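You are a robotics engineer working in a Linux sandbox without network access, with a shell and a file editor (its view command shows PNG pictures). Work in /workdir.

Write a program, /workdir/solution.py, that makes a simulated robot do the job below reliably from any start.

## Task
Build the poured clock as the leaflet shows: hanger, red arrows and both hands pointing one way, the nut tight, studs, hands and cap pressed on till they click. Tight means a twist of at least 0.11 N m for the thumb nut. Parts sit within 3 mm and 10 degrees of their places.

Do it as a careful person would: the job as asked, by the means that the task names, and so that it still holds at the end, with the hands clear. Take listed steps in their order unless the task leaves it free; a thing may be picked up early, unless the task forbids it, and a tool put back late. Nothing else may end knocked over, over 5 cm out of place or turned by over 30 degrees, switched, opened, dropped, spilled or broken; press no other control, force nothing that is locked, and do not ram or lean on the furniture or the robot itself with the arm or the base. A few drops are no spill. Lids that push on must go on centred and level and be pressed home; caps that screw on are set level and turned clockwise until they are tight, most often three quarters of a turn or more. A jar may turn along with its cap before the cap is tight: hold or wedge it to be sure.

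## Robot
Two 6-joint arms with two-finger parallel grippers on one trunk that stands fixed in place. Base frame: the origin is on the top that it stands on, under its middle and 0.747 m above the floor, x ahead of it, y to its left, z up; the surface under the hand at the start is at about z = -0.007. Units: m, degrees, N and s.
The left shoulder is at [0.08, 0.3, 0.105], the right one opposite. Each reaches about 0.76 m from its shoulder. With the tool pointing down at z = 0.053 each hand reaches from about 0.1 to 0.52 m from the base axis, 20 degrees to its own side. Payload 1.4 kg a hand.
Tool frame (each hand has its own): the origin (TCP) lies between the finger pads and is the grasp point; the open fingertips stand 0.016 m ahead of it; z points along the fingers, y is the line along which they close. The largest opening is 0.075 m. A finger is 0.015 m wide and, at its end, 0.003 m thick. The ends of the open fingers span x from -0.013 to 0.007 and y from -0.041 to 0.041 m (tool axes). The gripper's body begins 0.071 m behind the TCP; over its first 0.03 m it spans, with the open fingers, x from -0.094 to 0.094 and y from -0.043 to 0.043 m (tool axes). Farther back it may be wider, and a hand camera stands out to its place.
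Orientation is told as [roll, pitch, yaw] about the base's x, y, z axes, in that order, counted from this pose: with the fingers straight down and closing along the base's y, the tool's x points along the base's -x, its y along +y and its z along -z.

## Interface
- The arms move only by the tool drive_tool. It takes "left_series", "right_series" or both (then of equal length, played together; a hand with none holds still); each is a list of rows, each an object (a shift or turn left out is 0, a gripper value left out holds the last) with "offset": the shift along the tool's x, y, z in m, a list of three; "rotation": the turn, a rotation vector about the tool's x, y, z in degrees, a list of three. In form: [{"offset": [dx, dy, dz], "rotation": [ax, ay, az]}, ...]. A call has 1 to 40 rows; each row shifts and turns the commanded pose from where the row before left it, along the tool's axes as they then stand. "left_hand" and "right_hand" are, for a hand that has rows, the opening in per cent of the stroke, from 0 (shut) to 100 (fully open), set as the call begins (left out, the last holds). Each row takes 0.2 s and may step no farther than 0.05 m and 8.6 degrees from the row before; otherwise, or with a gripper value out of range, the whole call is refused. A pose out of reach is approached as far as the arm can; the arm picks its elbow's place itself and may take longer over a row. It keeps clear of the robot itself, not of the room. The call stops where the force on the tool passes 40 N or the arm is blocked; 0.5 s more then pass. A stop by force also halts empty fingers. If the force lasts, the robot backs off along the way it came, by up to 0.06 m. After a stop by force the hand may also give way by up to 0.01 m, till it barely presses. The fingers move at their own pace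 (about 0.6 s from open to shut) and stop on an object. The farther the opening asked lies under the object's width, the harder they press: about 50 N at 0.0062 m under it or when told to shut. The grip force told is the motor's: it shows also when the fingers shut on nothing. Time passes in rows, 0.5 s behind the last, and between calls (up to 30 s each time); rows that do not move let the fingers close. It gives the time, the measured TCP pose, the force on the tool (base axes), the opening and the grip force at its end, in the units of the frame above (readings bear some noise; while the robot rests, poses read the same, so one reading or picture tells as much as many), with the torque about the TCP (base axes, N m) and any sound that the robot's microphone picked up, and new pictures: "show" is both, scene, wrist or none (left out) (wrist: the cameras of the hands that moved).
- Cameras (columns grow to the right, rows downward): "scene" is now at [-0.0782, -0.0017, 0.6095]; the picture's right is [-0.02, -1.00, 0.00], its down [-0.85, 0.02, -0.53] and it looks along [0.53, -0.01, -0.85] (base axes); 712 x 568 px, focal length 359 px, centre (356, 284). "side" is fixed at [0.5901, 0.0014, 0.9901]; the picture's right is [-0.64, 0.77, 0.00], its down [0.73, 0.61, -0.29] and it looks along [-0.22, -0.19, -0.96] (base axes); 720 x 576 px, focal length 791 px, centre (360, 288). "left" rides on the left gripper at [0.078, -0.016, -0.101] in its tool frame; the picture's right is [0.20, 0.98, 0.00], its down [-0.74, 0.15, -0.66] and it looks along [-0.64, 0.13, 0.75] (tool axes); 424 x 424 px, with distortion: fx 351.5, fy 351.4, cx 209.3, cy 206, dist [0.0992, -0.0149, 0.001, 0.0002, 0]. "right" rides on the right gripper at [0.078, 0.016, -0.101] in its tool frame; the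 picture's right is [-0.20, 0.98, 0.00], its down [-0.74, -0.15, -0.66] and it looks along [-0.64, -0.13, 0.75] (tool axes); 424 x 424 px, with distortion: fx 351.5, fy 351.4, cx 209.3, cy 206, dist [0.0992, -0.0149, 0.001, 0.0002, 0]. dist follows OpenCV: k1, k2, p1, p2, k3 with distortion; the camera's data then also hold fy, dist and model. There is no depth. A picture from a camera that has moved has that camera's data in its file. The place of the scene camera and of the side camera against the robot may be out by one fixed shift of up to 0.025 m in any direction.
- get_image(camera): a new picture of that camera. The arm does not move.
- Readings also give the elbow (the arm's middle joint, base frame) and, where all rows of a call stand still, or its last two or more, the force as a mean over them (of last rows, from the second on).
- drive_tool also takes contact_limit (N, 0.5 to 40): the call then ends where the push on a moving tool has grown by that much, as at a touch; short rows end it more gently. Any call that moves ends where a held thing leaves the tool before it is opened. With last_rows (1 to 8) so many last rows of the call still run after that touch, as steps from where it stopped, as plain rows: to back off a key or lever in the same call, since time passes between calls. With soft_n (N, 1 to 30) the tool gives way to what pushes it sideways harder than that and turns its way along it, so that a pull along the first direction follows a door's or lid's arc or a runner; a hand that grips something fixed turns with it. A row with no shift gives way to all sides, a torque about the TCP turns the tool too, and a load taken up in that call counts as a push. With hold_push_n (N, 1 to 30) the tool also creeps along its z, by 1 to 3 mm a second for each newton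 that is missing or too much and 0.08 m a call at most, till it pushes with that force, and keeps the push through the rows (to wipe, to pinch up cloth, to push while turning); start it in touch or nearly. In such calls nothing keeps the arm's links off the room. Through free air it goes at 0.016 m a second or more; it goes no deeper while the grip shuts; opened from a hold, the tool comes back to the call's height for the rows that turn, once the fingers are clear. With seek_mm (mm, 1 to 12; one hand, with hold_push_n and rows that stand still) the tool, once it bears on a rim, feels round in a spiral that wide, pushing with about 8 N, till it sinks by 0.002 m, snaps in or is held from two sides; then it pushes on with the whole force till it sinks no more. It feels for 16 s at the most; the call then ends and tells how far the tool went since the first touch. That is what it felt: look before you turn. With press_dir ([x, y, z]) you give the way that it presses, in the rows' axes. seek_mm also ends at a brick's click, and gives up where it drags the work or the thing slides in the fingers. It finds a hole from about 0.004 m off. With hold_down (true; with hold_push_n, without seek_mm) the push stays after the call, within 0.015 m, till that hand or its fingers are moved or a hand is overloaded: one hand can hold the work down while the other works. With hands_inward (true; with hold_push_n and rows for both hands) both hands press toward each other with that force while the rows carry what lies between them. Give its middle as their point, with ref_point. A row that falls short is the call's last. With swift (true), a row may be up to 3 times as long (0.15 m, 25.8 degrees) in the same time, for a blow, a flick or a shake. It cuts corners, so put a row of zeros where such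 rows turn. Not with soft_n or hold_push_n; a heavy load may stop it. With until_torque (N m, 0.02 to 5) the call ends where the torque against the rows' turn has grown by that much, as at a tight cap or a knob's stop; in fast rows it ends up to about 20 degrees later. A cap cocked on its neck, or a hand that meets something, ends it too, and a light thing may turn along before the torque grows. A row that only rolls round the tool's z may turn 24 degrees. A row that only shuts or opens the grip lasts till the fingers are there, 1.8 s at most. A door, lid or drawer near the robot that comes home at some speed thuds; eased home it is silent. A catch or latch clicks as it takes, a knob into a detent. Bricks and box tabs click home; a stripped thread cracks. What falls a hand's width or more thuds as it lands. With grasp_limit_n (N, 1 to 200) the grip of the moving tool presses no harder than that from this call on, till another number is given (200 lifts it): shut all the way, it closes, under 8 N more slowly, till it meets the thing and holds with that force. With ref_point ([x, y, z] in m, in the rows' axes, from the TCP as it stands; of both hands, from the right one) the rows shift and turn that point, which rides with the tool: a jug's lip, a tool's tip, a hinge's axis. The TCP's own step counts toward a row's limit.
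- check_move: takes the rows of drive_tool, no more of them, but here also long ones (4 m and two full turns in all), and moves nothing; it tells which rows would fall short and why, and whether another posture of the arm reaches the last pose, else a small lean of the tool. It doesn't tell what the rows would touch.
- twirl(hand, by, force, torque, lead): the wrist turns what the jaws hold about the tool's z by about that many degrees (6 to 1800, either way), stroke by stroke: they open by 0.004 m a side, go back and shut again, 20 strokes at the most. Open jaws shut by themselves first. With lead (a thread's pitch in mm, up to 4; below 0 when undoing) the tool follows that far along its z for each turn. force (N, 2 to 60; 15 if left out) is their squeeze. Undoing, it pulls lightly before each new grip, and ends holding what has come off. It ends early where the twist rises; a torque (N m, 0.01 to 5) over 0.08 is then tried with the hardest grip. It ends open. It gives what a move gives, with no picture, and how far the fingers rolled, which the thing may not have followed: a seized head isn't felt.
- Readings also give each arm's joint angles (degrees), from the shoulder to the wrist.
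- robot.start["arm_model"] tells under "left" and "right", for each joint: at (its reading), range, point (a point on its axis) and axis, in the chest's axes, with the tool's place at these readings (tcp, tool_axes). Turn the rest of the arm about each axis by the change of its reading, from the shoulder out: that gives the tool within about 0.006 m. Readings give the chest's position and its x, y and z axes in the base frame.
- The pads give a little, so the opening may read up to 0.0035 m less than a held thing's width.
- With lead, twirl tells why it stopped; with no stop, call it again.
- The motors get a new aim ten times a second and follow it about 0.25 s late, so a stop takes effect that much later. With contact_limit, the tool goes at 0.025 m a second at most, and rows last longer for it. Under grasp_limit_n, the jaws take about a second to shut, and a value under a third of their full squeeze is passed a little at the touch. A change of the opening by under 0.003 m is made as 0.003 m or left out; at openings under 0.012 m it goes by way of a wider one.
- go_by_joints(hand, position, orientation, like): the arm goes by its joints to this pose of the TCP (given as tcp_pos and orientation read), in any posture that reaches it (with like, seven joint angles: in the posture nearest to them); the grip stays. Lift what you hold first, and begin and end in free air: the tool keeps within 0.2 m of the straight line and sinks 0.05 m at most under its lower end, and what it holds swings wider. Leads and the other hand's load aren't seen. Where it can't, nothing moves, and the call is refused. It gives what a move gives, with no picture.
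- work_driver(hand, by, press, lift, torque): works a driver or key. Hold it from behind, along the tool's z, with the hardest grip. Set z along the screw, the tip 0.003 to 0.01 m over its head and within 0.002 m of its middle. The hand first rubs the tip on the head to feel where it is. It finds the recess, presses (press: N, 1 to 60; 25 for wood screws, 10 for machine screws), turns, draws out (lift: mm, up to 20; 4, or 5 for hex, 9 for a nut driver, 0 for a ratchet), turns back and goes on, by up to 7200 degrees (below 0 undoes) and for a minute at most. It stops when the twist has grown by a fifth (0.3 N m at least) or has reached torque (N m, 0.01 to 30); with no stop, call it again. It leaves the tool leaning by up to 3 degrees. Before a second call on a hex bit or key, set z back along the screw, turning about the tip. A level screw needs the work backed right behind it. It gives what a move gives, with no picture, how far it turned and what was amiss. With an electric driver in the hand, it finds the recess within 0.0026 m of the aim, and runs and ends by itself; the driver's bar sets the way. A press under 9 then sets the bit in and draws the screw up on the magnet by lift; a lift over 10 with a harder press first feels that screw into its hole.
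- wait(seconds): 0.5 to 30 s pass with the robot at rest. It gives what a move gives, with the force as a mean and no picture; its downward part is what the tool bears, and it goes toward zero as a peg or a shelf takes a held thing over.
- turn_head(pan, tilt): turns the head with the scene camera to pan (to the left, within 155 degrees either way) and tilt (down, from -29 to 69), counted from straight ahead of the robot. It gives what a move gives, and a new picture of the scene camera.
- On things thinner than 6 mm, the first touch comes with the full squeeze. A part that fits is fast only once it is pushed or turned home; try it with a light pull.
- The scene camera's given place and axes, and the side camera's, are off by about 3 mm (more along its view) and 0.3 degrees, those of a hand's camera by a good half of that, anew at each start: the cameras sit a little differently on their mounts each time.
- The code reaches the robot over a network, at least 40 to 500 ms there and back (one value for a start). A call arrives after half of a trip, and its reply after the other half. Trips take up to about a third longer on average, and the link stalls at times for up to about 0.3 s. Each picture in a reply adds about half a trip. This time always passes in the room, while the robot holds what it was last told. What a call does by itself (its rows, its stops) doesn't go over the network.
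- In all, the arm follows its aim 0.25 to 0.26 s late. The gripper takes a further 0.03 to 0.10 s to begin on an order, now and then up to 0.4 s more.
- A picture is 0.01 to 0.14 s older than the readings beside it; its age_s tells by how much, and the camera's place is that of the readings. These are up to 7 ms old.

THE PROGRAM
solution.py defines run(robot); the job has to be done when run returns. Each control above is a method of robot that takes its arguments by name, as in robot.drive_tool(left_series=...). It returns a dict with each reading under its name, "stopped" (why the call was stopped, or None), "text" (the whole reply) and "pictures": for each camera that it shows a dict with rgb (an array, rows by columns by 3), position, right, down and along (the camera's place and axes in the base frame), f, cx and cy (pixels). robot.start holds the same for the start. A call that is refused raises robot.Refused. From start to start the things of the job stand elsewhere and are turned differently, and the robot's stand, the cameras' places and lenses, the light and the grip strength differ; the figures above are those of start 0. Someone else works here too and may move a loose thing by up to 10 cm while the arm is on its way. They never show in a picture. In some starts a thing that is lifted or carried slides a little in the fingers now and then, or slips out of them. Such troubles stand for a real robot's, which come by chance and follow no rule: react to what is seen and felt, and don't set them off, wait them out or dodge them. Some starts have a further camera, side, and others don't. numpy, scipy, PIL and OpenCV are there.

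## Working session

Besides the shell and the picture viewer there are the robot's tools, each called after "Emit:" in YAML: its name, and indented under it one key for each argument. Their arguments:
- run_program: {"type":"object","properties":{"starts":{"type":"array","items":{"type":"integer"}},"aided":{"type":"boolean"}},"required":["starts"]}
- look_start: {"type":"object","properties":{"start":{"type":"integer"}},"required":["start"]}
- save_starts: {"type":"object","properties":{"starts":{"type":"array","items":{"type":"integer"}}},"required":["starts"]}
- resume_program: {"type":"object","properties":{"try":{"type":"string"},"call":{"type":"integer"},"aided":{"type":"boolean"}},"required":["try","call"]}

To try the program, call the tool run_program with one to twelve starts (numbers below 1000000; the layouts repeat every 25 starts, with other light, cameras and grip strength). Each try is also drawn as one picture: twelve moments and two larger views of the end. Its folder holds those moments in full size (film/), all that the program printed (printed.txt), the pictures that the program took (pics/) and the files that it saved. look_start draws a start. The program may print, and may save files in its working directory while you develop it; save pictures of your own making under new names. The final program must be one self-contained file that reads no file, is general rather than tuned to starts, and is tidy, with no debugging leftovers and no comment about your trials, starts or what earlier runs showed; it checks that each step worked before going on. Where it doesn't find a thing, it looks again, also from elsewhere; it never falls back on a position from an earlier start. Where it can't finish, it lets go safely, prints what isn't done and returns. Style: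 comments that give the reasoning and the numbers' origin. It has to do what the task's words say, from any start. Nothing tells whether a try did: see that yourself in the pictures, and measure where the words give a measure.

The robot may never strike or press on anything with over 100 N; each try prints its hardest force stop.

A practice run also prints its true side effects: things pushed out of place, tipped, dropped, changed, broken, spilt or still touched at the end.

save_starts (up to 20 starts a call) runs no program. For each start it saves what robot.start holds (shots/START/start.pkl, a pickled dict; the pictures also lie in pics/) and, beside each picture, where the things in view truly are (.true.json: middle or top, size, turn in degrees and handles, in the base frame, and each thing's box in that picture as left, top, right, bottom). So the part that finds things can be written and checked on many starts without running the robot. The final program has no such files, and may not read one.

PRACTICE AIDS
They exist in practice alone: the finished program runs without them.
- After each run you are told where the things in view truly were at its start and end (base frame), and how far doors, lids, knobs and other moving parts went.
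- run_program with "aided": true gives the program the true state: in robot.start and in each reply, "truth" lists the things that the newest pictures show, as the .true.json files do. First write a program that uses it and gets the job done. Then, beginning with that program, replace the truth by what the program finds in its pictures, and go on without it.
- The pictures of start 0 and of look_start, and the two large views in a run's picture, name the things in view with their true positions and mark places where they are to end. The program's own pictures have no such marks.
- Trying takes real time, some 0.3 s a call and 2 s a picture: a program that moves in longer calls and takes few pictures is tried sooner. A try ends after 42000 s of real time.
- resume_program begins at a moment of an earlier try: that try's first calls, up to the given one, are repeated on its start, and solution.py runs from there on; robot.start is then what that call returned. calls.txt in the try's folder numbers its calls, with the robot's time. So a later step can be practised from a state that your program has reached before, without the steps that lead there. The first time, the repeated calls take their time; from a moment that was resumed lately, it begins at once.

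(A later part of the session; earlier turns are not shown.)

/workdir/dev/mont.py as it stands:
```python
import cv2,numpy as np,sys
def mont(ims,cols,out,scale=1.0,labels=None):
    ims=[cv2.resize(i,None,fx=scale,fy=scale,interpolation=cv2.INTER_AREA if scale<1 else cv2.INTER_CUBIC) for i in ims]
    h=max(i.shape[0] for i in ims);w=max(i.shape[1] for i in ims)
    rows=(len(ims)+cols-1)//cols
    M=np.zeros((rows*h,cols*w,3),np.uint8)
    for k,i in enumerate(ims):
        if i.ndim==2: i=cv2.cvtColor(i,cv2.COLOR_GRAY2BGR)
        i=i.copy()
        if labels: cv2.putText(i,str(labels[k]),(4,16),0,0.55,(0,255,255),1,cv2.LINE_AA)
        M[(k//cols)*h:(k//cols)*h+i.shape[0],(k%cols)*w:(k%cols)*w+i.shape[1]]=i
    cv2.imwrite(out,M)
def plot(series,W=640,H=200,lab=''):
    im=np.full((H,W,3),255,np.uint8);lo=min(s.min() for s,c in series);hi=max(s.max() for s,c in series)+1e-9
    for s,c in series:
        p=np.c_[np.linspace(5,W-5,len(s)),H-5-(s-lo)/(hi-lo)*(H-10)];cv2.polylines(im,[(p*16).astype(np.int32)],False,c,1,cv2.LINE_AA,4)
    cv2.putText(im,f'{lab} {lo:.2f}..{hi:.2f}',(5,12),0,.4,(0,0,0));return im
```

```bash
cd /workdir; cat src/d_vision.py src/f_world.py
```

```text
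# ------------------------------------------------------------------ pictures

def ramp(value, zero, one):
    return np.clip((value - zero) / (one - zero), 0, 1)


def chroma(rgb):
    """Log ratios red/green and blue/green, which shade hardly changes, and log brightness."""
    level = cv2.GaussianBlur(rgb.astype(np.float32), (0, 0), 0.7) + 6
    red, green, blue = np.moveaxis(np.log(level), -1, 0)
    return np.dstack([red - green, blue - green, np.log(level.mean(2))])


def table_colour(rgb):
    """The green top is the reference that takes out a camera's colour cast. A cast trades
    red for blue, so the sum of both ratios still tells green from grey."""
    pixels = chroma(rgb)[::3, ::3].reshape(-1, 3)
    red, blue, light = pixels.T
    green = (abs(red + blue + 0.29) < 0.13) & (abs(red - blue) < 0.55) & (light > 4.2)
    return np.median(pixels[green], 0) if green.mean() > 0.06 else None


class Picture:
    def __init__(self, data, camera, reference):
        self.rgb, self.camera = data["rgb"], camera
        self.size = np.array(self.rgb.shape[1::-1])
        self.focal = np.array([data["f"], data.get("fy", data["f"])])
        self.centre = np.array([data["cx"], data["cy"]])
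        self.lens = np.array(data.get("dist", np.zeros(5)), float)
        self.clear = np.ones(self.rgb.shape[:2], np.uint8)      # 0 where the robot is in the way
        # The square root evens out the grain; colour counts half as much again as brightness.
        root = np.sqrt(self.rgb.astype(np.float32) + 4)
        self.tone = 1.5 * root - 0.5 * root.mean(2, keepdims=True)
        self.layers = {0: np.dstack([*self.classes(reference), *self.edge_field()])}

    def classes(self, reference):
        """Membership of each colour class; the limits lie midway between the kit's colours."""
        red, blue, light = np.moveaxis(chroma(self.rgb) - np.float32(reference), -1, 0)
        neutral = np.hypot(red - 0.12, blue - 0.15)
        paling = 0 if isinstance(self.camera.parent, Arm) else 0.14     # of a stud seen from afar
        return [ramp(np.hypot(red, blue), 0.12, 0.06),
                ramp(neutral, 0.11, 0.05) * ramp(light, -0.55, -0.25),
                ramp(neutral, 0.2, 0.12) * ramp(light, -0.25, -0.55),
                ramp(np.hypot(red - 0.13, blue - 0.07), 0.12, 0.06) * ramp(light, -0.45, -0.1),
                ramp(red - blue, 0.35, 0.5) * ramp(red, 0.8, 0.6) * ramp(blue, -0.65, -0.45),
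                ramp(paling - blue - 0.5 * red, 0.29, 0.44) * ramp(red + paling, 0.89, 0.74),
                ramp(red, 0.5, 0.8) * ramp(blue, -0.35, -0.15) * ramp(red - blue, 0.2, 0.45),
                ramp(np.maximum(blue - 0.05, -red), 0.18, 0.35)]

    def edge_field(self):
        """Thin edges as vectors of twice their angle: blurred, lines stay and texture cancels."""
        smooth = cv2.GaussianBlur(self.tone, (0, 0), 0.9)
        dx, dy = cv2.Sobel(smooth, -1, 1, 0) / 8, cv2.Sobel(smooth, -1, 0, 1) / 8
        cosine, sine = (dx * dx - dy * dy).sum(2), 2 * (dx * dy).sum(2)
        power = np.hypot(cosine, sine) + 1e-9
        strength = np.sqrt(power)
        weight = ramp(strength, 0.06, 0.25) * ramp(
            strength / cv2.dilate(strength, np.ones((3, 3))), 0.6, 1.0) / power
        return cosine * weight, sine * weight

    def patches(self, thing):
        """Centres and areas of the patches that have the thing's colour."""
        member = self.layers[0][..., int(thing.shape.spots[0, 3])] * self.clear
        _, labels, _, centres = cv2.connectedComponentsWithStats(
            cv2.morphologyEx(np.uint8(member > 0.3), cv2.MORPH_CLOSE, np.ones((3, 3))))
        areas = np.bincount(labels.ravel(), member.ravel())
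        keep = np.flatnonzero(areas[1:] > 1.5) + 1
        return centres[keep], areas[keep]

    def project(self, points):
        """Pixels of points in camera axes; those behind it land far outside."""
        flat = points[..., :2] / np.maximum(points[..., 2:], 1e-3)
        r2 = np.minimum((flat ** 2).sum(-1, keepdims=True), 2)
        k1, k2, p1, p2, _ = self.lens
        skew = np.clip(2 * flat @ [[p2], [p1]], -0.1, 0.1)
        return (flat * (1 + k1 * r2 + k2 * r2 ** 2 + skew) + r2 * [p2, p1]) * self.focal + self.centre

    def on_level(self, pixels, z):
        """Where the pixels' rays meet a level plane, in base axes."""
        flat = cv2.undistortPoints(((pixels - self.centre) / self.focal)[:, None], np.eye(3),
                                   self.lens)[:, 0]
        pose = self.camera.pose
        rays = np.c_[flat, np.ones(len(flat))] @ pose[:3, :3].T
        return pose[:3, 3] + rays * ((z - pose[2, 3]) / np.minimum(rays[:, 2:], -1e-3))

    def shows(self, pixels, masked=True):
        inside = ((pixels > 3) & (pixels < self.size - 4)).all(-1)
        if not masked:
            return inside
        cell = np.where(inside[..., None], pixels + 0.5, 0).astype(int)
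        return inside & (self.clear[cell[..., 1], cell[..., 0]] > 0)

    def sample(self, pixels, layer, blur):
        """Values of the colour classes (0 to 7) or of the edge field (8, 9), blurred."""
        if blur not in self.layers:
            full = self.layers[0] * self.clear[..., None]
            small = full if blur < 3 else cv2.blur(full, (3, 3))[::2, ::2]
            self.layers[blur] = cv2.GaussianBlur(small, (0, 0), blur if blur < 3 else blur / 2)
        inside = self.shows(pixels, False)
        cell = np.where(inside[..., None], pixels / (1 if blur < 3 else 2) + 0.5, 0).astype(int)
        return self.layers[blur][cell[..., 1], cell[..., 0], layer] * inside

    def along_edge(self, pixels, normals, blur):
        """How much edge there is at the pixels that runs across the normals."""
        nx, ny = normals.T
        return (self.sample(pixels, 8, blur) * (nx * nx - ny * ny)
                + self.sample(pixels, 9, blur) * 2 * nx * ny)

    def colour_match(self, poses, spots, blur):
        pixels = self.project(apply(poses, spots[:, :3]))
        return self.sample(pixels, spots[:, 3].astype(int), blur) @ spots[:, 4]

    def cover(self, thing):
        """How much more of the thing's silhouette has its colour than has not, in mm squared."""
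        pose, inside = thing.within(self.camera), np.zeros_like(self.clear)
        for _, corners in thing.shape.solids:
            self.fill(inside, apply(pose, corners), 1)
        member = self.layers[0][inside & self.clear > 0, int(thing.shape.spots[0, 3])]
        return (2 * member - 1).sum() * ((pose @ [*thing.shape.middle, 1])[Z] / self.focal[0]) ** 2

    def fill(self, mask, corners, value):
        """Paints a convex solid, given in camera axes, into the mask."""
        pixels = np.clip(self.project(corners), -3000, 3000).round().astype(np.int32)
        cv2.fillConvexPoly(mask, cv2.convexHull(pixels), value)

    def nearest_edges(self, pixels, normals, reach):
        """For each pixel the offset along its normal to a near, strong edge, and its strength."""
        steps = np.arange(-reach - 1.5, reach + 1.6, 0.5)
        line = pixels[:, None] + steps[:, None] * normals[:, None]
        tone = sum(cv2.remap(self.tone, np.float32(line + k * normals[:, None, ::-1] * [-1, 1]),
                             None, cv2.INTER_CUBIC, borderMode=cv2.BORDER_REPLICATE)
                   for k in (-1, 0, 1))
        # The square root would draw an edge to its dark side, so it is undone to locate one.
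        contrast, slope = (norm(t[:, 3:-1] - t[:, 1:-3] + (t[:, 4:] - t[:, :-4]) / 2, axis=2) / 6
                           for t in (tone, tone ** 2))
        before, here, after = slope[:, :-2], slope[:, 1:-1], slope[:, 2:]
        contrast, steps = contrast[:, 1:-1], steps[3:-3]
        peak = (here >= before) & (here > after) & (contrast > 0.2)
        merit = peak * np.minimum(contrast, 1.5) * np.exp(-0.5 * (steps / (0.6 * reach)) ** 2)
        best = np.arange(len(pixels)), merit.argmax(1)
        curve = np.minimum(before[best] - 2 * here[best] + after[best], -1e-6)
        offset = steps[best[1]] + peak[best] * 0.25 * (before[best] - after[best]) / curve
        return offset, np.minimum(contrast[best], 1) * peak[best]


def hidden(points, eye, blockers):
    """Which points (base axes) are hidden from the eye by (shape, pose) pairs."""
    out = np.zeros(len(points), bool)
    rays = points - eye
    rays /= norm(rays, axis=1, keepdims=True)
    for shape, pose in blockers:
        size = norm(shape.corners, axis=1).max()
        near = np.flatnonzero(norm(np.cross(rays, pose[:3, 3] - eye), axis=1) < size)
        ends = apply(inv(pose), np.r_[points[near], [eye]])
        for planes, _ in shape.solids if len(near) else []:
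            height = ends @ planes[:, :3].T + planes[:, 3] + 0.15
            start, end = height[:-1], height[-1]
            cut = start / (start - end + 1e-9)
            enter = np.where(start > 0, np.where(end > 0, 9, cut), 0).max(1)
            leave = np.where(end > 0, np.where(start > 0, -9, cut), 1).min(1)
            out[near] |= enter < leave
    return out


class Outline:
    """The edge points and colour spots of a thing that a picture should show."""

    def __init__(self, picture, thing, blockers):
        self.picture, self.thing = picture, thing
        pose, eye = thing.pose, picture.camera.pose[:3, 3]
        # A held thing lies partly before the fingers, so their mask won't do for it.
        masked = thing.parent is not picture.camera.parent
        blockers = [(other.shape, place) for other, place in blockers.items()
                    if other is not thing or len(thing.shape.solids) > 1]
        if not masked and thing.shape.solids:
            blockers.append((thing.parent.shape, thing.parent.pose))
        edges = thing.shape.edges
        sight = apply(inv(pose), eye[None]) - edges[:, :3]
        left, right = (sight * edges[:, 6:9]).sum(1) > 0, (sight * edges[:, 9:12]).sum(1) > 0
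        plain = (sight * (edges[:, 6:9] + edges[:, 9:12])).sum(1) > 0.7 * norm(sight, axis=1)
        edges = edges[(left ^ right) | (plain & (edges[:, 12] > 0))]    # not at a grazing angle
        pixels = picture.project(apply(thing.within(picture.camera), edges[:, :3]))
        # Points closer than 2.5 pixels would tell the same.
        keep = np.unique(np.floor(pixels / 2.5) @ [1, 1e4], return_index=True)[1]
        total = len(keep)
        keep = keep[picture.shows(pixels[keep], masked)]
        self.edges = edges[keep][~hidden(apply(pose, edges[keep, :3]), eye, blockers)]
        self.share = len(self.edges) / max(total, 1)
        spots = thing.shape.spots[:None if len(self.edges) else 0]
        self.spots = spots[~hidden(apply(pose, spots[:, :3]), eye, blockers)]

    def trace(self, pose):
        """Pixels and normals of the edge points, and the pixels' slopes for the thing's twist."""
        points, project = self.edges[:, :3], self.picture.project
        pixels = project(apply(pose, points))
        along = project(apply(pose, points + 0.01 * self.edges[:, 3:6])) - pixels
        normals = along[:, ::-1] * [1, -1] / (norm(along, axis=1, keepdims=True) + 1e-12)
        slopes = (project(apply(pose @ twist(1e-5 * np.eye(6)), points)) - pixels) / 1e-5
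        return pixels, normals, np.moveaxis(slopes, 0, -1)

    def colour_share(self):
        """How well the spots in view have their colours; a half if there are none."""
        pose = self.thing.within(self.picture.camera)
        spots = self.spots[self.picture.shows(self.picture.project(apply(pose, self.spots[:, :3])))]
        return ((self.picture.colour_match(pose, spots, 0) + 0.05)
                / (np.maximum(spots[:, 4], 0).sum() + 0.1))


def rough_fit(outline, riders, random, span):
    """Where the doubt spans several pixels, tries poses drawn from it against ever less
    blurred edges and colours, within some span (mm and degrees). What rides on the thing
    helps. Gives the change of the mean."""
    picture, thing = outline.picture, outline.thing
    pose, slopes = thing.seen_from(picture.camera)
    cov = slopes @ thing.belief.cov @ slopes.T + np.diag(doubt(0.01, 0.01, 0.01, 0.01) ** 2)
    root = np.linalg.cholesky(inv(inv(cov) + np.diag(doubt(span, 99, 99, span) ** -2)))
    flow = outline.trace(pose)[2].reshape(-1, 6) @ root / np.sqrt(len(outline.edges))
    _, sizes, modes = np.linalg.svd(flow, full_matrices=False)
    if sizes[0] < 1.2:
        return 0
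    modes = modes @ root.T
    points, normals, spots = [], [], []
    parts = [outline] + [rider for rider in riders if len(rider.edges)]
    for part in parts:
        local = part.thing.within(thing)
        points.append(apply(local, part.edges[:, :3]))
        normals.append(part.trace(pose @ local)[1])
        spots.append(np.c_[apply(local, part.spots[:, :3]), part.spots[:, 3:]])
    points, normals, spots = (np.concatenate(a) for a in (points, normals, spots))
    some = random.permutation(len(points))[:160]
    count = int(np.clip(40 * np.prod(np.hypot(1, sizes / 6)), 300, 2500))
    draws = random.normal(0, 1.3, (count, 6))
    draws[0] = 0
    for blur in (7, 4, 4, 2, 2, 1)[0 if sizes[0] > 12 else 2 if sizes[0] > 4 else 3:]:
        poses = pose @ twist(draws @ modes)
        pixels = picture.project(apply(poses, points[some]))
        merit = (picture.along_edge(pixels, normals[some], blur).mean(1) * (1 + 1.2 * blur)
                 + picture.colour_match(poses, spots, blur) / (1 + len(parts))
                 - 0.004 * (draws ** 2).sum(1))
        best = draws[np.argsort(-merit)[:count // 30]]
        nudge = random.normal(0, 1, (count // 2, 6)) / np.hypot(1.5, sizes / (0.5 * blur))
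        draws = np.r_[best, np.resize(best, nudge.shape) + nudge]
    return thing.belief.cov @ slopes.T @ inv(cov) @ (best[0] @ modes)


def fine_fit(outline, prior):
    """Pulls the outline onto the picture's edges, as an iterated Kalman update from the mean
    prior. Gives the share of the points that then lie on an edge."""
    picture, thing, belief = outline.picture, outline.thing, outline.thing.belief
    for reach in (4, 3, 2, 1.5):
        pose, slopes = thing.seen_from(picture.camera)
        pixels, normals, flow = outline.trace(pose)
        offsets, strength = picture.nearest_edges(pixels, normals, reach)
        found = pixels + offsets[:, None] * normals
        strength = strength * (picture.along_edge(found, normals, 0) >= 0)
        rows = np.einsum("nk,nkj->nj", normals, flow)
        misses = offsets + rows @ slopes @ (belief.mean - prior)
        # Blur makes a thing look 0.3 pixels bigger or smaller; that is not taken for distance.
        swell = ((pixels - pixels.mean(0)) * normals).sum(1)
        swell *= 0.3 / (swell.std() + abs(swell.mean()) + 1e-6)
        left = offsets
        for _ in range(3):
            # Edges are found within 0.4 pixels, but only some 60 of them err independently.
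            weights = strength / (1 + (left / (0.25 * reach)) ** 2) / (1 + len(rows) / 60) / 0.16
            system = np.c_[swell, rows, misses] * np.sqrt(weights)[:, None]
            small = np.linalg.qr(np.r_[system, np.eye(1, 8), np.zeros((7, 8))], mode="r")[1:7, 1:]
            change = belief.gain(small[:, :6] @ slopes) @ small[:, 6]
            left = misses - rows @ slopes @ change
        belief.mean = prior + change
    belief.mean = prior
    belief.update(small[:, :6] @ slopes, small[:, 6])
    return np.mean((abs(left) < 0.8) & (strength > 0))
# ------------------------------------------------------------------ the table and what is on it

class World:
    """Keeps track of the things by the cameras."""

    def __init__(self, robot):
        self.robot = robot
        self.belief = belief = Belief()
        self.random = np.random.default_rng(0)
        self.arms = [Arm(robot, belief, name) for name in ("left", "right")]
        self.table = Frame(belief, None, shift(z=-5), doubt(z=4))
        # The head camera is out by one shift of up to 25 mm, and sits loosely on its mount.
        self.head = Frame(belief, Frame(belief, None, np.eye(4), doubt(10, 10)), np.eye(4),
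                          doubt(2, 4, 0.25, 0.25))
        self.things = []
        self.reference = {}

    def new(self, name):
        self.things.append(Thing(self.belief, name, SHAPES[name]))
        return self.things[-1]

    def placed(self):
        return {thing: thing.pose for thing in self.things
                if thing.rests_on(self.table) or isinstance(thing.parent, Arm)}

    def picture(self, arm=None, data=None):
        """A picture of an arm's camera or of the head's, with the robot masked out."""
        name = arm.name if arm else "scene"
        data = data or self.robot.get_image(camera=name)["pictures"][name]
        seen = self.reference.setdefault(name, [])
        if (colour := table_colour(data["rgb"])) is not None:
            seen.append(colour)
        reference = np.median(seen, 0) if seen else np.array([-0.08, -0.18, 4.8])
        if arm:
            picture = Picture(data, arm.camera, reference)
            picture.clear[345:] = 0             # the gripper's body fills these rows
            hulls = apply(inv(arm.camera.within(arm)), finger_hulls(arm.opening, 1))
        else:
            head = copy.copy(self.head)         # shares the unknowns, keeps this picture's pose
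            head.local = shift(*np.multiply(data["position"], 1000))
            head.local[:3, :3] = Rotation.from_matrix(np.transpose(
                [data["right"], data["down"], data["along"]])).as_matrix()
            picture = Picture(data, head, reference)
            hulls = [apply(inv(head.pose), hull) for each in self.arms
                     for hull in self.arm_hulls(each)]
        for hull in hulls:
            picture.fill(picture.clear, hull, 0)
        return picture

    @staticmethod
    def arm_hulls(arm):
        links = link_poses(arm.side, joints_for(arm.side, arm.pose))
        half = max(43, arm.opening / 2 + 28)
        boxes = [(0, (-35, 50), (-40, 40), (-90, 30)), (1, (-30, 30), (-35, 35), (0, 295)),
                 (2, (-85, -30), (-30, 30), (-10, 260)), (3, (-100, 35), (-38, 38), (-30, 105)),
                 (6, (-75, -13), (-31, 31), (-195, -85)), (6, (-90, 7), (-half, half), (-88, -50))]
        return [apply(links[k], np.array(list(itertools.product(*spans)))) for k, *spans in boxes]

    def fit(self, picture, thing, span=99):
        """Fits one thing near where it is believed to be. Gives how well it fits, or 0 if it
        is not seen there; the belief changes only with a good fit."""
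        belief = self.belief
        mean, cov, blockers = belief.mean, belief.cov, self.placed()
        outline = Outline(picture, thing, blockers)
        if (count := len(outline.edges)) < 16:
            return 0
        riders = (Outline(picture, other, blockers) for other in blockers if other.rests_on(thing))
        change = rough_fit(outline, riders, self.random, span)
        if np.any(change):
            belief.mean = mean + change
            outline = Outline(picture, thing, self.placed())
        merit = 0
        if len(outline.edges) >= 16:
            share = fine_fit(outline, mean) * min(1, 1.15 * len(outline.edges) / count)
            colour = outline.colour_share()
            # Clutter puts an edge under a third of the points by chance, and under more of few.
            needed = 0.65 + 1.3 / np.sqrt(len(outline.edges))
            held = isinstance(thing.parent, Arm)        # then it is there, whatever is behind it
            merit = share + 0.3 * min(max(colour, 0.5) if held else colour, 0.6)
            merit *= merit > needed - 0.05 * held
            log_fit(picture, outline, share, colour, merit, mean, cov)  #dev
        if not merit:
            belief.mean, belief.cov = mean, cov
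        return merit

    def give_leeway(self, thing):
        """Allows for a thing having been nudged, or having slid in the fingers, unnoticed."""
        yaw = 0 if thing.name in ROUND else 6
        if isinstance(thing.parent, Arm):       # it pivots between the pads, and slides up or down
            thing.loosen([0.5, 0.2, 0.5, 2 * DEG, 6 * DEG, 2 * DEG], thing.parent.pose @ shift(z=12))
            thing.loosen(doubt(0, 2 * (thing.name != "dial"), 0, yaw * thing.name.endswith("hand")),
                         upright(thing.pose))
        elif thing.parent is self.table or thing.name in KNOBS and thing.parent.name == "board":
            thing.loosen(doubt(3, 0, 0, yaw / 2, thing.local))
        else:
            thing.loosen(doubt(0.4, 0, 0, yaw))

    def track(self, picture, thing, edges):
        """Fits a thing where it is believed to be. Unless that fits well, it is also tried
        within its leeway, and left there if that fits clearly better."""
        belief = self.belief
        before = belief.mean, belief.cov
        merit = self.fit(picture, thing)
        edge_on = thing.name == "dial" and thing.parent is picture.camera.parent
        if merit < 1 and edges > 30 and not edge_on:
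            first, (belief.mean, belief.cov) = (belief.mean, belief.cov), before
            self.give_leeway(thing)
            least = 0 if isinstance(thing.parent, Arm) else 0.8 + 1.3 / np.sqrt(edges)
            if self.fit(picture, thing) > max(merit + 0.1, least):
                DEV.line += "*"  #dev
                return True
            belief.mean, belief.cov = first
        return merit > 0

    def observe(self, picture, names=SHAPES.keys() - {"leaflet"}):
        """Fits the things in the picture, the biggest first. Gives those it saw."""
        log_picture(self, picture)  #dev
        blockers = self.placed()
        sizes = {thing: len(Outline(picture, thing, blockers).edges)
                 for thing in blockers if thing.name in names}
        return {thing for thing in sorted(sizes, key=sizes.get, reverse=True)
                if sizes[thing] >= 16 and self.track(picture, thing, sizes[thing])}

    def spots_of(self, thing):
        """The colour spots of a thing and, with less weight, of what lies on it."""
        return np.concatenate([
            np.c_[apply(part.within(thing), part.shape.spots[:, :3]),
                  part.shape.spots[:, 3:] * [1, 1 if part is thing else 0.25]]
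            for part in self.things if part is thing or part.rests_on(thing)])

    def guesses(self, picture, thing, z):
        """Upright poses at the height z whose colours suit the picture, the best first."""
        spots = self.spots_of(thing)
        size = norm(thing.shape.corners[:, :2], axis=1).max()
        view = inv(picture.camera.pose)
        scale = picture.focal[0] / (picture.camera.pose[2, 3] - z) / 1.3      # pixels a mm
        stride = int(np.clip(size * scale / 5, 2, 16))
        blur = 1 if stride < 3 else 2 if stride < 8 else 4
        places = picture.on_level(grid(*(np.arange(4, n - 4, stride) for n in picture.size)), z)
        places = twist(np.pad(places[norm(places, axis=1) < 1100], [(0, 0), (0, 3)]))
        turns = turn(Z, np.arange(0, 360, 5) * DEG)
        merit = np.max([picture.colour_match(view @ places @ each, spots, blur)
                        for each in turns[::9]], 0)
        poses = places[np.argsort(-merit)[:60]] @ turns[:, None]
        for step in (0.12, 0.05, 0.02, 0):          # each turn finds its own best place
            merit = picture.colour_match(view @ poses, spots, blur if step > 0.03 else 1)
            best = poses[np.arange(len(turns)), merit.argmax(1)]
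            nudges = grid(range(-2, 3), range(-2, 3)) * step * min(size, 100)
            poses = twist(np.pad(nudges, [(0, 0), (0, 4)])) @ best[:, None]
        merit = merit.max(1)
        peaks = np.flatnonzero(merit >= np.max([np.roll(merit, k) for k in range(-4, 5)], 0))
        return [best[k] for k in peaks[np.argsort(-merit[peaks])][:4] if merit[k] > 0.25]

    def try_poses(self, picture, thing, choices, favours=0.0):
        """Keeps the (parent, local pose, doubt) that fits the picture best, if any does.
        Gives the merit of each, 0 where it does not fit."""
        before = thing.parent, thing.local, self.belief.mean, self.belief.cov
        merits, result = np.zeros(len(choices)), before
        for k, (choice, favour) in enumerate(zip(choices, merits + favours)):
            self.belief.mean, self.belief.cov = before[2:]
            thing.put(*choice)
            if merit := self.fit(picture, thing, 5):
                merit += favour + (picture.cover(thing) / 150 if thing.name in KNOBS else 1.6 *
                                   picture.colour_match(thing.within(picture.camera),
                                                        self.spots_of(thing), 0))
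                DEV.line += f"={merit:.2f}"  #dev
            if merit > merits.max():
                result = *choice[:2], self.belief.mean, self.belief.cov
            merits[k] = merit
        thing.parent, thing.local, self.belief.mean, self.belief.cov = result
        return merits

    def find(self, picture, thing):
        """Looks all over the picture for a thing that stands on the table or on the puck."""
        log_picture(self, picture)  #dev
        floor = self.table.pose
        z = floor[2, 3] + (35.2 if thing.name == "dial" else 0)
        sigmas = doubt(40, 2, 1, 15) if thing.name == "leaflet" else doubt(40, 0.1, 0.1, 15)
        choices = [(self.table, inv(floor) @ pose, sigmas) for pose in self.guesses(picture, thing, z)]
        return (self.try_poses(picture, thing, choices) > 0).any()

    def read_arrow(self, picture, thing):
        """Outlines repeat as a thing turns; a close picture of its red arrow settles its turn."""
        if thing.name not in ("dial", "movement"):
            return True
        arrow = thing.shape.spots[thing.shape.spots[:, 3] == RED]
        angles = np.arange(0, 360, 3 if thing.name == "dial" else 90) * DEG
        merit = picture.colour_match(thing.within(picture.camera) @ turn(Z, angles), arrow, 1)
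        if merit.max() < 0.4 * arrow[:, 4].sum():
            return False
        if merit[0] < 0.8 * merit.max():
            thing.hand_over(thing.parent, turn(Z, angles[merit.argmax()]))
            thing.loosen(doubt(0.5, 0, 0, 3))
            return bool(self.fit(picture, thing))
        return True
```

```bash
cd /workdir; cat dev/G; cat dev/ov.py | head -30; cat dev/ck.py; cat dev/hooks.py
```

```text
#!/usr/bin/env python
"""G RUNGLOB from to [kinds: c=moves p=pictures m=miss] [names to keep in pictures]"""
import sys,glob,re
a=sys.argv+['']*5;on=False;out=''
for l in open(sorted(glob.glob('/workdir/runs/'+a[1]))[-1]+'/log.txt'):
    first=not on and re.search(a[2] or '.',l);on=on or first
    if not on: continue
    s=re.sub(r'\s+',' ',l).strip().replace('[ ','[').replace(' ]',']');s=re.sub(r'(\d)\.(?=[ \]])',r'\1',s);s=re.sub(r'(\d)\.0\b',r'\1',s)
    if re.match(r'p\d+:',s):
        if 'p' in a[4]:
            it=re.findall(r'(\w+!?)\((\d+) (\S+) (\S+) m(\S+?)\)(\*?)',s);out+='\n'+s.split()[0]+' '.join(f"{n}({c} {sh.lstrip('0')} m{m}){st}" for n,c,sh,co,m,st in it if not a[5] or n[:3] in a[5])
    elif re.match(r'c\d+ ',s):
        if 'c' in a[4] or 'heard' in s or 'leant' in s: out+='\n'+re.sub(r"\{'(left|right)_hand[^}]*\}",'',s)[:190]
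    elif s.startswith('miss'):
        if 'm' in a[4]: out+=' '+re.sub(r'(\.\d)\d',r'\1',s)
    elif s.startswith('off'): out+=' '+re.sub(r'(\.\d)\d',r'\1',s[4:])
    elif s.startswith('TRUE'):
        if 't' in a[4]: out+='\n'+re.sub(r' z \[[^]]*\]','',s[5:])
    elif not s.startswith(('specks','spin costs')): out+='\n'+re.sub(r' cpu \d+s','',s)[:200]
    if not first and a[3] and re.search(a[3],l): break
print(out.strip())
"""ov.py RUN "pics" [cols] [scale] [x0,y0,x1,y1] [raw]"""
import sys,glob,cv2,pickle,numpy as np
from mont import mont
a=sys.argv;d=sorted(glob.glob(f'/workdir/runs/{a[1]}' if '_' in a[1] else '/workdir/runs/*'))[-1];I=list(eval(a[2]))
if 'raw' in a:
    import prog
    ims=[cv2.resize((255*(pickle.load(open(f'{d}/ov/{i:03d}.pkl','rb'))[2]['rgb'][...,::-1]/255.)**.75).astype(np.uint8),None,fx=2,fy=2,interpolation=cv2.INTER_CUBIC) for i in I]
else: ims=[cv2.imread(f'{d}/ov/{i:03d}.jpg') for i in I]
if len(a)>5 and a[5]!='raw': x0,y0,x1,y1=[2*v for v in eval(a[5])];ims=[i[y0:y1,x0:x1] for i in ims]
mont(ims,int(a[3]) if len(a)>3 else 3,'/workdir/v/a.png',float(a[4]) if len(a)>4 else .6,I)
import sys,pickle,glob
sys.path.insert(0,'/workdir/dev')
from prog import *
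import prog
class NoRobot:
    Refused=KeyError
    def check_move(s,**a): return {'text':'every'}
DEV.robot=NoRobot();DEV.out=sys.stdout
def rundir(g): return sorted(glob.glob('/workdir/runs/'+g))[-1]
def load(g,n):
    job=pickle.load(open(f'{rundir(g)}/ck/{n}.pkl','rb'))[0]
    upgrade(job)
    return job
def moves(g):
    out=[];f=open(rundir(g)+'/moves.pkl','rb')
    while True:
        try: out.append(pickle.load(f))
        except EOFError: return {m['n']:m for m in out}
def pic(g,i):
    job,arm,data=pickle.load(open(f'{rundir(g)}/ov/{i:03d}.pkl','rb'))
    upgrade(job)
    return job,arm,data
# ---- dev hooks
import pickle,os,time,json,traceback,sys
np.set_printoptions(suppress=True,linewidth=200,precision=2)
cv2.setNumThreads(1)
class DEV: out=None;save=False;npic=0;last=None;ov=None;truth={};robot=None;line='';patience=2;F=12;until=None;t0=time.time()
def log(*a):
    flush_picture()
    if DEV.out: print(*a,file=DEV.out,flush=True)
def flush_picture():
    if DEV.line and DEV.out: print(f'   p{DEV.npic}:'+DEV.line,file=DEV.out,flush=True)
    if DEV.line and DEV.save and DEV.ov is not None: cv2.imwrite(f'ov/{DEV.npic:03d}.jpg',DEV.ov,[cv2.IMWRITE_JPEG_QUALITY,88])
    DEV.line=''
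def log_picture(world,picture):
    if picture is DEV.last: return
    flush_picture();DEV.last=picture;DEV.npic+=1;DEV.line=' '
    DEV.ov=cv2.resize(picture.rgb[...,::-1],None,fx=2,fy=2,interpolation=cv2.INTER_CUBIC)
    if DEV.save:
        os.makedirs('ov',exist_ok=True);arm=[a for a in world.arms if a.camera is picture.camera]
        pickle.dump((world,arm[0] if arm else None,DEV.robot.data[id(picture.rgb)]),open(f'ov/{DEV.npic:03d}.pkl','wb'))
def log_fit(picture,outline,share,colour,merit,mean,cov):
    t=outline.thing;d=t.belief.mean-mean;s=np.sqrt(np.diag(cov))+1e-9;m=np.sqrt(abs((d/s)@np.linalg.solve(cov/np.outer(s,s)+1e-9*np.eye(len(d)),d/s)))
    DEV.line+=f" {t.name[:4]}{'' if merit else '!'}({len(outline.edges)} {share:.2f} {colour:.1f} m{m:.1f})"
    if DEV.ov is not None and picture is DEV.last:
        for u in outline.trace(t.within(picture.camera))[0]:
            if abs(u).max()<2000: cv2.circle(DEV.ov,tuple(np.round(((u+.5)*2-.5)*16).astype(int)),13,(0,255,0) if merit else (255,0,255),-1,cv2.LINE_AA,4)
def extras(r): return {k:v for k,v in r.items() if not k.startswith(('left_','right_','chest','head','left j','right j')) and k not in('stopped','text','time','truth','pictures')}
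def log_move(arm,n,options,r):
    if DEV.save:
        with open('moves.pkl','ab') as f: pickle.dump(dict(n=DEV.robot.n,rows=n,side=arm.side,aim=arm.aim,slack=arm.slack,cmd=joints_for(arm.side,arm.command),q=arm.joints,F=r[arm.name+'_ft_force'],T=r[arm.name+'_wrist_torque'],trim=arm.trim,t=r['time'],stopped=r['stopped']),f)
    o={k:v for k,v in options.items() if k!='show'}
    log(f"  c{DEV.robot.n} {arm.name[0]} {n}r at",arm.pose[:3,3].round(1),'lag',(arm.command[:3,3]-arm.reading[:3,3]).round(1),'F',np.array(r[arm.name+'_ft_force']).round(0),f'op {arm.opening:.1f}',o or '',r['stopped'] or '',extras(r) or '')
class Proxy:
    def __init__(s,r): s.r=r;s.start=r.start;s.Refused=r.Refused;s.n=0;s.data={};s.note(r.start)
    def __reduce__(s): return (the_robot,())
    def note(s,r):
        for p in (r.get('pictures') or {}).values(): s.data[id(p['rgb'])]=p
        while len(s.data)>12: s.data.pop(next(iter(s.data)))
        if r.get('truth'): DEV.truth=r['truth']
    def __getattr__(s,k):
        f=getattr(s.r,k)
        def g(**a):
            s.n+=1;r=f(**a);s.note(r);return r
        return g
def the_robot(): return DEV.robot
def log_truth(*things):
    for t in things:
        c=[o for o in DEV.truth if o['name'].endswith(t.name)]
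        if c:
            p=apply(t.pose,(t.shape.corners.min(0)+t.shape.corners.max(0))[None]/2)[0];o=min(c,key=lambda o:norm(np.array(o['centre'])*1e3-p))
            log('   TRUE',t.name,np.array(o['centre'])*1e3,'z',np.array(o['foot_top_z'])*1e3,'yaw',o['yaw'],'tilt',o.get('tilt'),'| est',p.round(1),f'yaw {yaw_of(t.pose)/DEG:.1f} tilt {tilt_of(t.pose)/DEG:.1f}')
def checkpoint(job,tag):
    log(f'== {tag} call {DEV.robot.n} real {time.time()-DEV.t0:.0f}s cpu {time.process_time():.0f}s')
    os.makedirs('ck',exist_ok=True);pickle.dump((job,DEV.npic),open(f'ck/{DEV.robot.n}.pkl','wb'))
def upgrade(job):
    for t in job.things: t.shape=SHAPES[t.name]
    job.__dict__.setdefault('failed',[])
    for o in [job]+job.arms: o.robot=DEV.robot
    if not hasattr(job,'walls'): job.walls=Relief(-np.inf);job.walls.heights[:,job.beyond_walls]=2000
    return job
Relief.__getstate__=lambda s:np.packbits(s.heights>1000)
Relief.__setstate__=lambda s,b:setattr(s,'heights',np.float32(np.where(np.unpackbits(b).reshape(3,*Relief.SIZE),2000,-np.inf)))
def dev_run(robot):
    DEV.robot=Proxy(robot);DEV.out=open('log.txt','w');DEV.save=True;job=None
    if robot.start.get('time',1)>0.5:
        import types;sys.modules['ck']=types.SimpleNamespace(NoRobot=type('N',(),{}))
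        tr,n=open('/workdir/dev/resume.txt').read().split();DEV.robot.n=int(n);job,DEV.npic=pickle.load(open(f'/workdir/runs/{tr}/ck/{n}.pkl','rb'))
        upgrade(job)
    try: main(DEV.robot,job)
    except Exception: log(traceback.format_exc());print("CRASH",traceback.format_exc()[-100:])
    log('end',DEV.robot.n,'calls',DEV.npic,'pictures',f'real {time.time()-DEV.t0:.0f}s cpu {time.process_time():.0f}s')
def main(robot,job):
    (job or Job(robot)).build()
Job.__getstate__=lambda s:{**s.__dict__,'last':None}
Thing.__getstate__=lambda s:{**s.__dict__,'shape':None}
```

```bash
cd /workdir; dev/G 043_start1 722 740 p t | cut -c1-220
```

```text
== put stud call 722 real 1196s
plan stud left lean 54 way 19 tip 0 cost 5.1 pick 0.7 1 stations
p221:
p222:
p223:
p224:
in hand [-0 0.27 1.77 0.76 -0.27 0.32]
== held stud call 732 real 1210s
p225:
p226:
p227:
p228: [1.0 0.4 2.9]
p229: [0.9 0.3 2.6] ~
p230: [0.4 0.7 2.8] ~
p231: [0.7 0.8 2.8] ledge 1.5
p232: [-0.0 -0.5 4.2] ~
p233: [-0.9 -0.5 4.2] ~
p234: [-0.7 0.6 4.0] ledge 0.3
p235: [0.2 0.8 4.7] ~
p236: [-1.1 0.3 4.4] ~
p237: [-1.0 2.0 4.6] ledge -0.2
p238: [-0.7 0.4 4.2] ~
p239: [-1.0 1.1 4.5] ~
p240: [-1.5 2.9 4.5] ledge -0.1
p241: [0.2 0.7 4.3] ~
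p242: [-1.5 0.5 4.2] ~
p243: [-0.9 2.9 4.4] ledge -0.1
p244: [0.6 0.0 4.3] ~
p245: [0.5 -0.2 4] ~
p246: [1.0 2.1 3.8] ledge 0.5
p247: [-1.3 -0.8 4.4] ~
p248: [-1.6 0.1 4.6] ~
p249: [-1.8 -0.2 4.4] ledge -0.1
p250: [0.8 1.4 4.0] ~
p251: [0.7 2.1 4.0] ~
p252: [1.6 4.3 4.2] ledge 0.2
p253: [-0.8 0.3 4.2] ~
p254: [-1.0 0.5 4.5] ~
p255: [-1.1 1.3 4.5] ledge -0.2
p256: [0.0 -0.5 4.3] ~
p257: [-0.2 -0.9 4.1] ~
p258: [0.2 0.4 4.4] ledge -0.1
p259: [0.0 -0.0 4.5] ~
p260: [-0.2 -0.1 4.5] ~
p261: [-0.0 2.3 4.5] ledge -0.2
p262: [-1.6 0.5 4.2] ~
p263: [-1.0 0.9 4.5] ~
p264: [-1.2 2.0 4.3] ledge 0.1
p265: [1.6 0.6 4.3] ~
p266: [-0.7 0.5 4.2] ~
p267: [-0.1 1.6 4.4] ledge -0.1
p268: [-0.3 -1.3 4.3] ~
p269: [0.4 -0.3 4.3] ~
p270: [0.2 -1.0 4.1] ledge 0.2
p271: [0.4 0.6 4.3] ~
p272: [-0.5 1.1 4.4] ~
p273: [0.0 3.4 4.5] ledge -0.2
TROUBLE the stud does not go into its place
== trouble call 830 real 1584s
p274:
p275:
p276:
p277:
p278:
p279: [-0.1 0.0 5.0] ~
p280: [-0.3 -0 4.9] ~
p281: [0.0 2.5 5] ledge -0.6
p282: [1.1 -0.0 4.5] ~
p283: [0.7 0.6 4.5] ~
p284: [1.5 1.6 4.8] ledge -0.4
p285: [-0.2 -1.5 4.4] ~
p286: [-0.0 -0.2 4.3] ~
p287: [0 -0.3 4.4] ledge -0
p288: [1.1 -0.3 4.2] ~
p289: [-0.4 0.1 4.1] ~
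p290: [1.3 1 4.3] ledge 0
p291: [-0.3 0.0 4.2] ~
p292: [-0.8 -0.6 4.2] ~
p293: [-0.2 1.5 4.2] ledge 0.1
p294: [0.8 -0.8 4.4] ~
p295: [-0.0 0.5 4.3] ~
p296: [1.2 0.8 4.5] ledge -0.1
p297: [0.0 -0.3 4.4] ~
p298: [-0.1 -0.2 4.3] ~
p299: [0.9 1.8 4.3] ledge 0.1
p300: [0.1 -0.8 4.3] ~
p301: [0.0 0.9 4.4] ~
p302: [0.0 0.6 4.4] ledge -0.1
p303: [0.6 0.1 4.4] ~
p304: [0.5 0.3 4.3] ~
p305: [1.5 3.2 4.4] ledge -0
p306: [0.1 -1.0 4.3] ~
p307: [0.4 0.1 4.3] ~
p308: [0.5 0.1 4.3] ledge 0
p309: [-0.3 0.1 4.3] ~
p310: [-0.3 -0.1 4.2] ~
p311: [-0.1 2.4 4.2] ledge 0.1
p312: [-0.9 -1.3 4.4] ~
p313: [-0.4 -0.4 4.4] ~
p314: [-0.6 -0.5 4.4] ledge -0
p315: [0.4 -0.0 4.3] ~
p316: [0.4 0.1 4.3] ~
p317: [1.1 2.6 4.5] ledge -0.1
p318: [0.4 1.0 4.3] ~
p319: [0.4 1.2 4.3] ~
p320: [1.0 2.8 4.4] ledge -0
p321: [-0.0 -0.5 4.3] ~
p322: [-0.1 -0.5 4.3] ~
p323: [0.3 2.4 4.3] ledge 0.1
p324: [-0.3 0.3 4.3] ~
p325: [-0.4 0.0 4.4] ~
p326: [0.1 1.7 4.4] ledge -0
TROUBLE the stud does not go into its place
== trouble call 939 real 1988s
p327:
p328:
p329:
p330:
p331:
p332: [0.5 -0.2 4.8] ~
p333: [0.2 -0.3 4.6] ~
p334: [1.0 1.3 4.6] ledge -0.3
p335: [1.6 -1.2 4.4] ~
p336: [0.0 0.4 4.4] ledge -0
p337: [0.3 0.1 4.7] ~
p338: [-0.3 -0.1 4.4] ~
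p339: [0.1 1.1 4.4] ledge -0
p340: [0.8 -1.6 4.6] ~
p341: [0.4 0.0 4.4] ~
p342: [0.6 -0.0 4.5] ledge -0.1
p343: [-1.3 -0.7 4.4] ~
p344: [-0.8 0.0 4.4] ~
p345: [-0.9 0.1 4.3] ledge 0.1
p346: [0.6 -0.1 4.4] ~
p347: [0.6 -0.1 4.4] ~
p348: [0.9 1.1 4.4] ledge -0
p349: [-0.6 0.4 4.4] ~
p350: [-0.7 0.5 4.4] ~
p351: [-2.0 2.3 4.3] ledge 0.1
p352: [-0.3 0.7 4.4] ~
p353: [0.0 0.6 4.4] ~
p354: [-0.6 3.2 4.4] ledge -0
p355: [0.7 -0.1 4.4] ~
p356: [0.4 -0.2 4.3] ~
p357: [1.1 2.4 4.5] ledge -0.1
p358: [-0.3 -0.4 4.4] ~
p359: [-0.5 -0.8 4.2] ~
p360: [-0.1 1.2 4.4] ledge -0.1
p361: [0.0 -0.7 4.2] ~
p362: [0.0 -0.8 4.2] ~
p363: [0.5 1.1 4.4] ledge -0
p364: [0.1 -0.2 4.3] ~
p365: [0.2 -0.5 4.2] ~
p366: [0.6 1.4 4.3] ledge 0
p367: [-0.2 -0.9 4.4] ~
p368: [0.2 -0.1 4.3] ~
p369: [0.0 -0.0 4.3] ledge 0
p370: [-0.6 0.6 4.3] ~
p371: [-0.3 0.9 4.6] ~
p372: [-1.5 3.1 4.3] ledge 0
p373: [-0.8 -0.5 4.5] ~
p374: [-0.3 -0.0 4.6] ~
p375: [-0.7 0.0 4.4] ledge -0
p376: [1.5 0.5 4.4] ~
p377: [-0.5 1.1 4.3] ~
p378: [0.1 2.2 4.5] ledge -0.2
TROUBLE the stud does not go into its place
== trouble call 1046 real 2389s
p379:
p380:
p381:
p382:
p383: [0.1 0.2 1.6] ~
p384: [0.9 -0.1 1.6] ~
p385: [0.5 0.3 1.6]
p386: [0.4 0.7 1.5] ~
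p387: [-0.2 0.5 1.6] ~
p388: [0.0 0.7 1.6]
p389: [-0.0 -0.5 1.6] ~
p390: [0.6 -0.1 1.6] ~
p391: [0.5 0.3 1.5]
p392: [1.6 0.5 1.5] ~
p393: [1.4 0.5 1.5] ~
p394: [2.1 1.2 1.5]
p395: [0.0 -0.2 1.5] ~
p396: [0.3 -0.5 1.5] ~
p397: [0.5 0.0 1.5]
p398: [-0.6 0.6 1.5] ~
p399: [1.7 1.1 1.5] ~
p400: [1.4 1.2 1.4]
p401: [0.0 -0.4 1.4] ~
p402: [0.9 -0.0 1.4] ~
p403: [0.9 0.0 1.4]
p404: [0.6 -0.2 1.4] ~
p405: [0.8 -0.7 1.4] ~
p406: [0.7 -0.2 1.4]
p407: [-0.3 -0.2 1.4] ~
p408: [0.6 -0.5 1.4] ~
p409: [0.5 -0.5 1.4]
p410: [-0.2 -0.2 1.3] ~
p411: [0.1 -0.4 1.4] ~
p412: [0.3 -0.3 1.4]
p413: [-0.6 -0.3 1.3] ~
p414: [0.7 0.2 1.3] ~
p415: [0.7 0.3 1.3]
p416: [0.8 -1.0 1.3] ~
p417: [0.8 -0.8 1.3] ~
p418: [1.4 -1 1.3]
p419: [0.4 0.1 1.3] ~
p420: [1.2 0.3 1.3] ~
p421: [1.1 0.3 1.2]
p422: [-0.0 -0.0 1.2] ~
p423: [1.4 0.2 1.3] ~
p424: [1.3 0.3 1.3]
p425: [-1.1 0.6 1.2] ~
p426: [2.2 2.6 1.3] ~
p427: [2.2 2.7 1.3]
p428: [1.7 0.8 1.1]
p429:
end 1151 calls 429 pictures real 2589s
```

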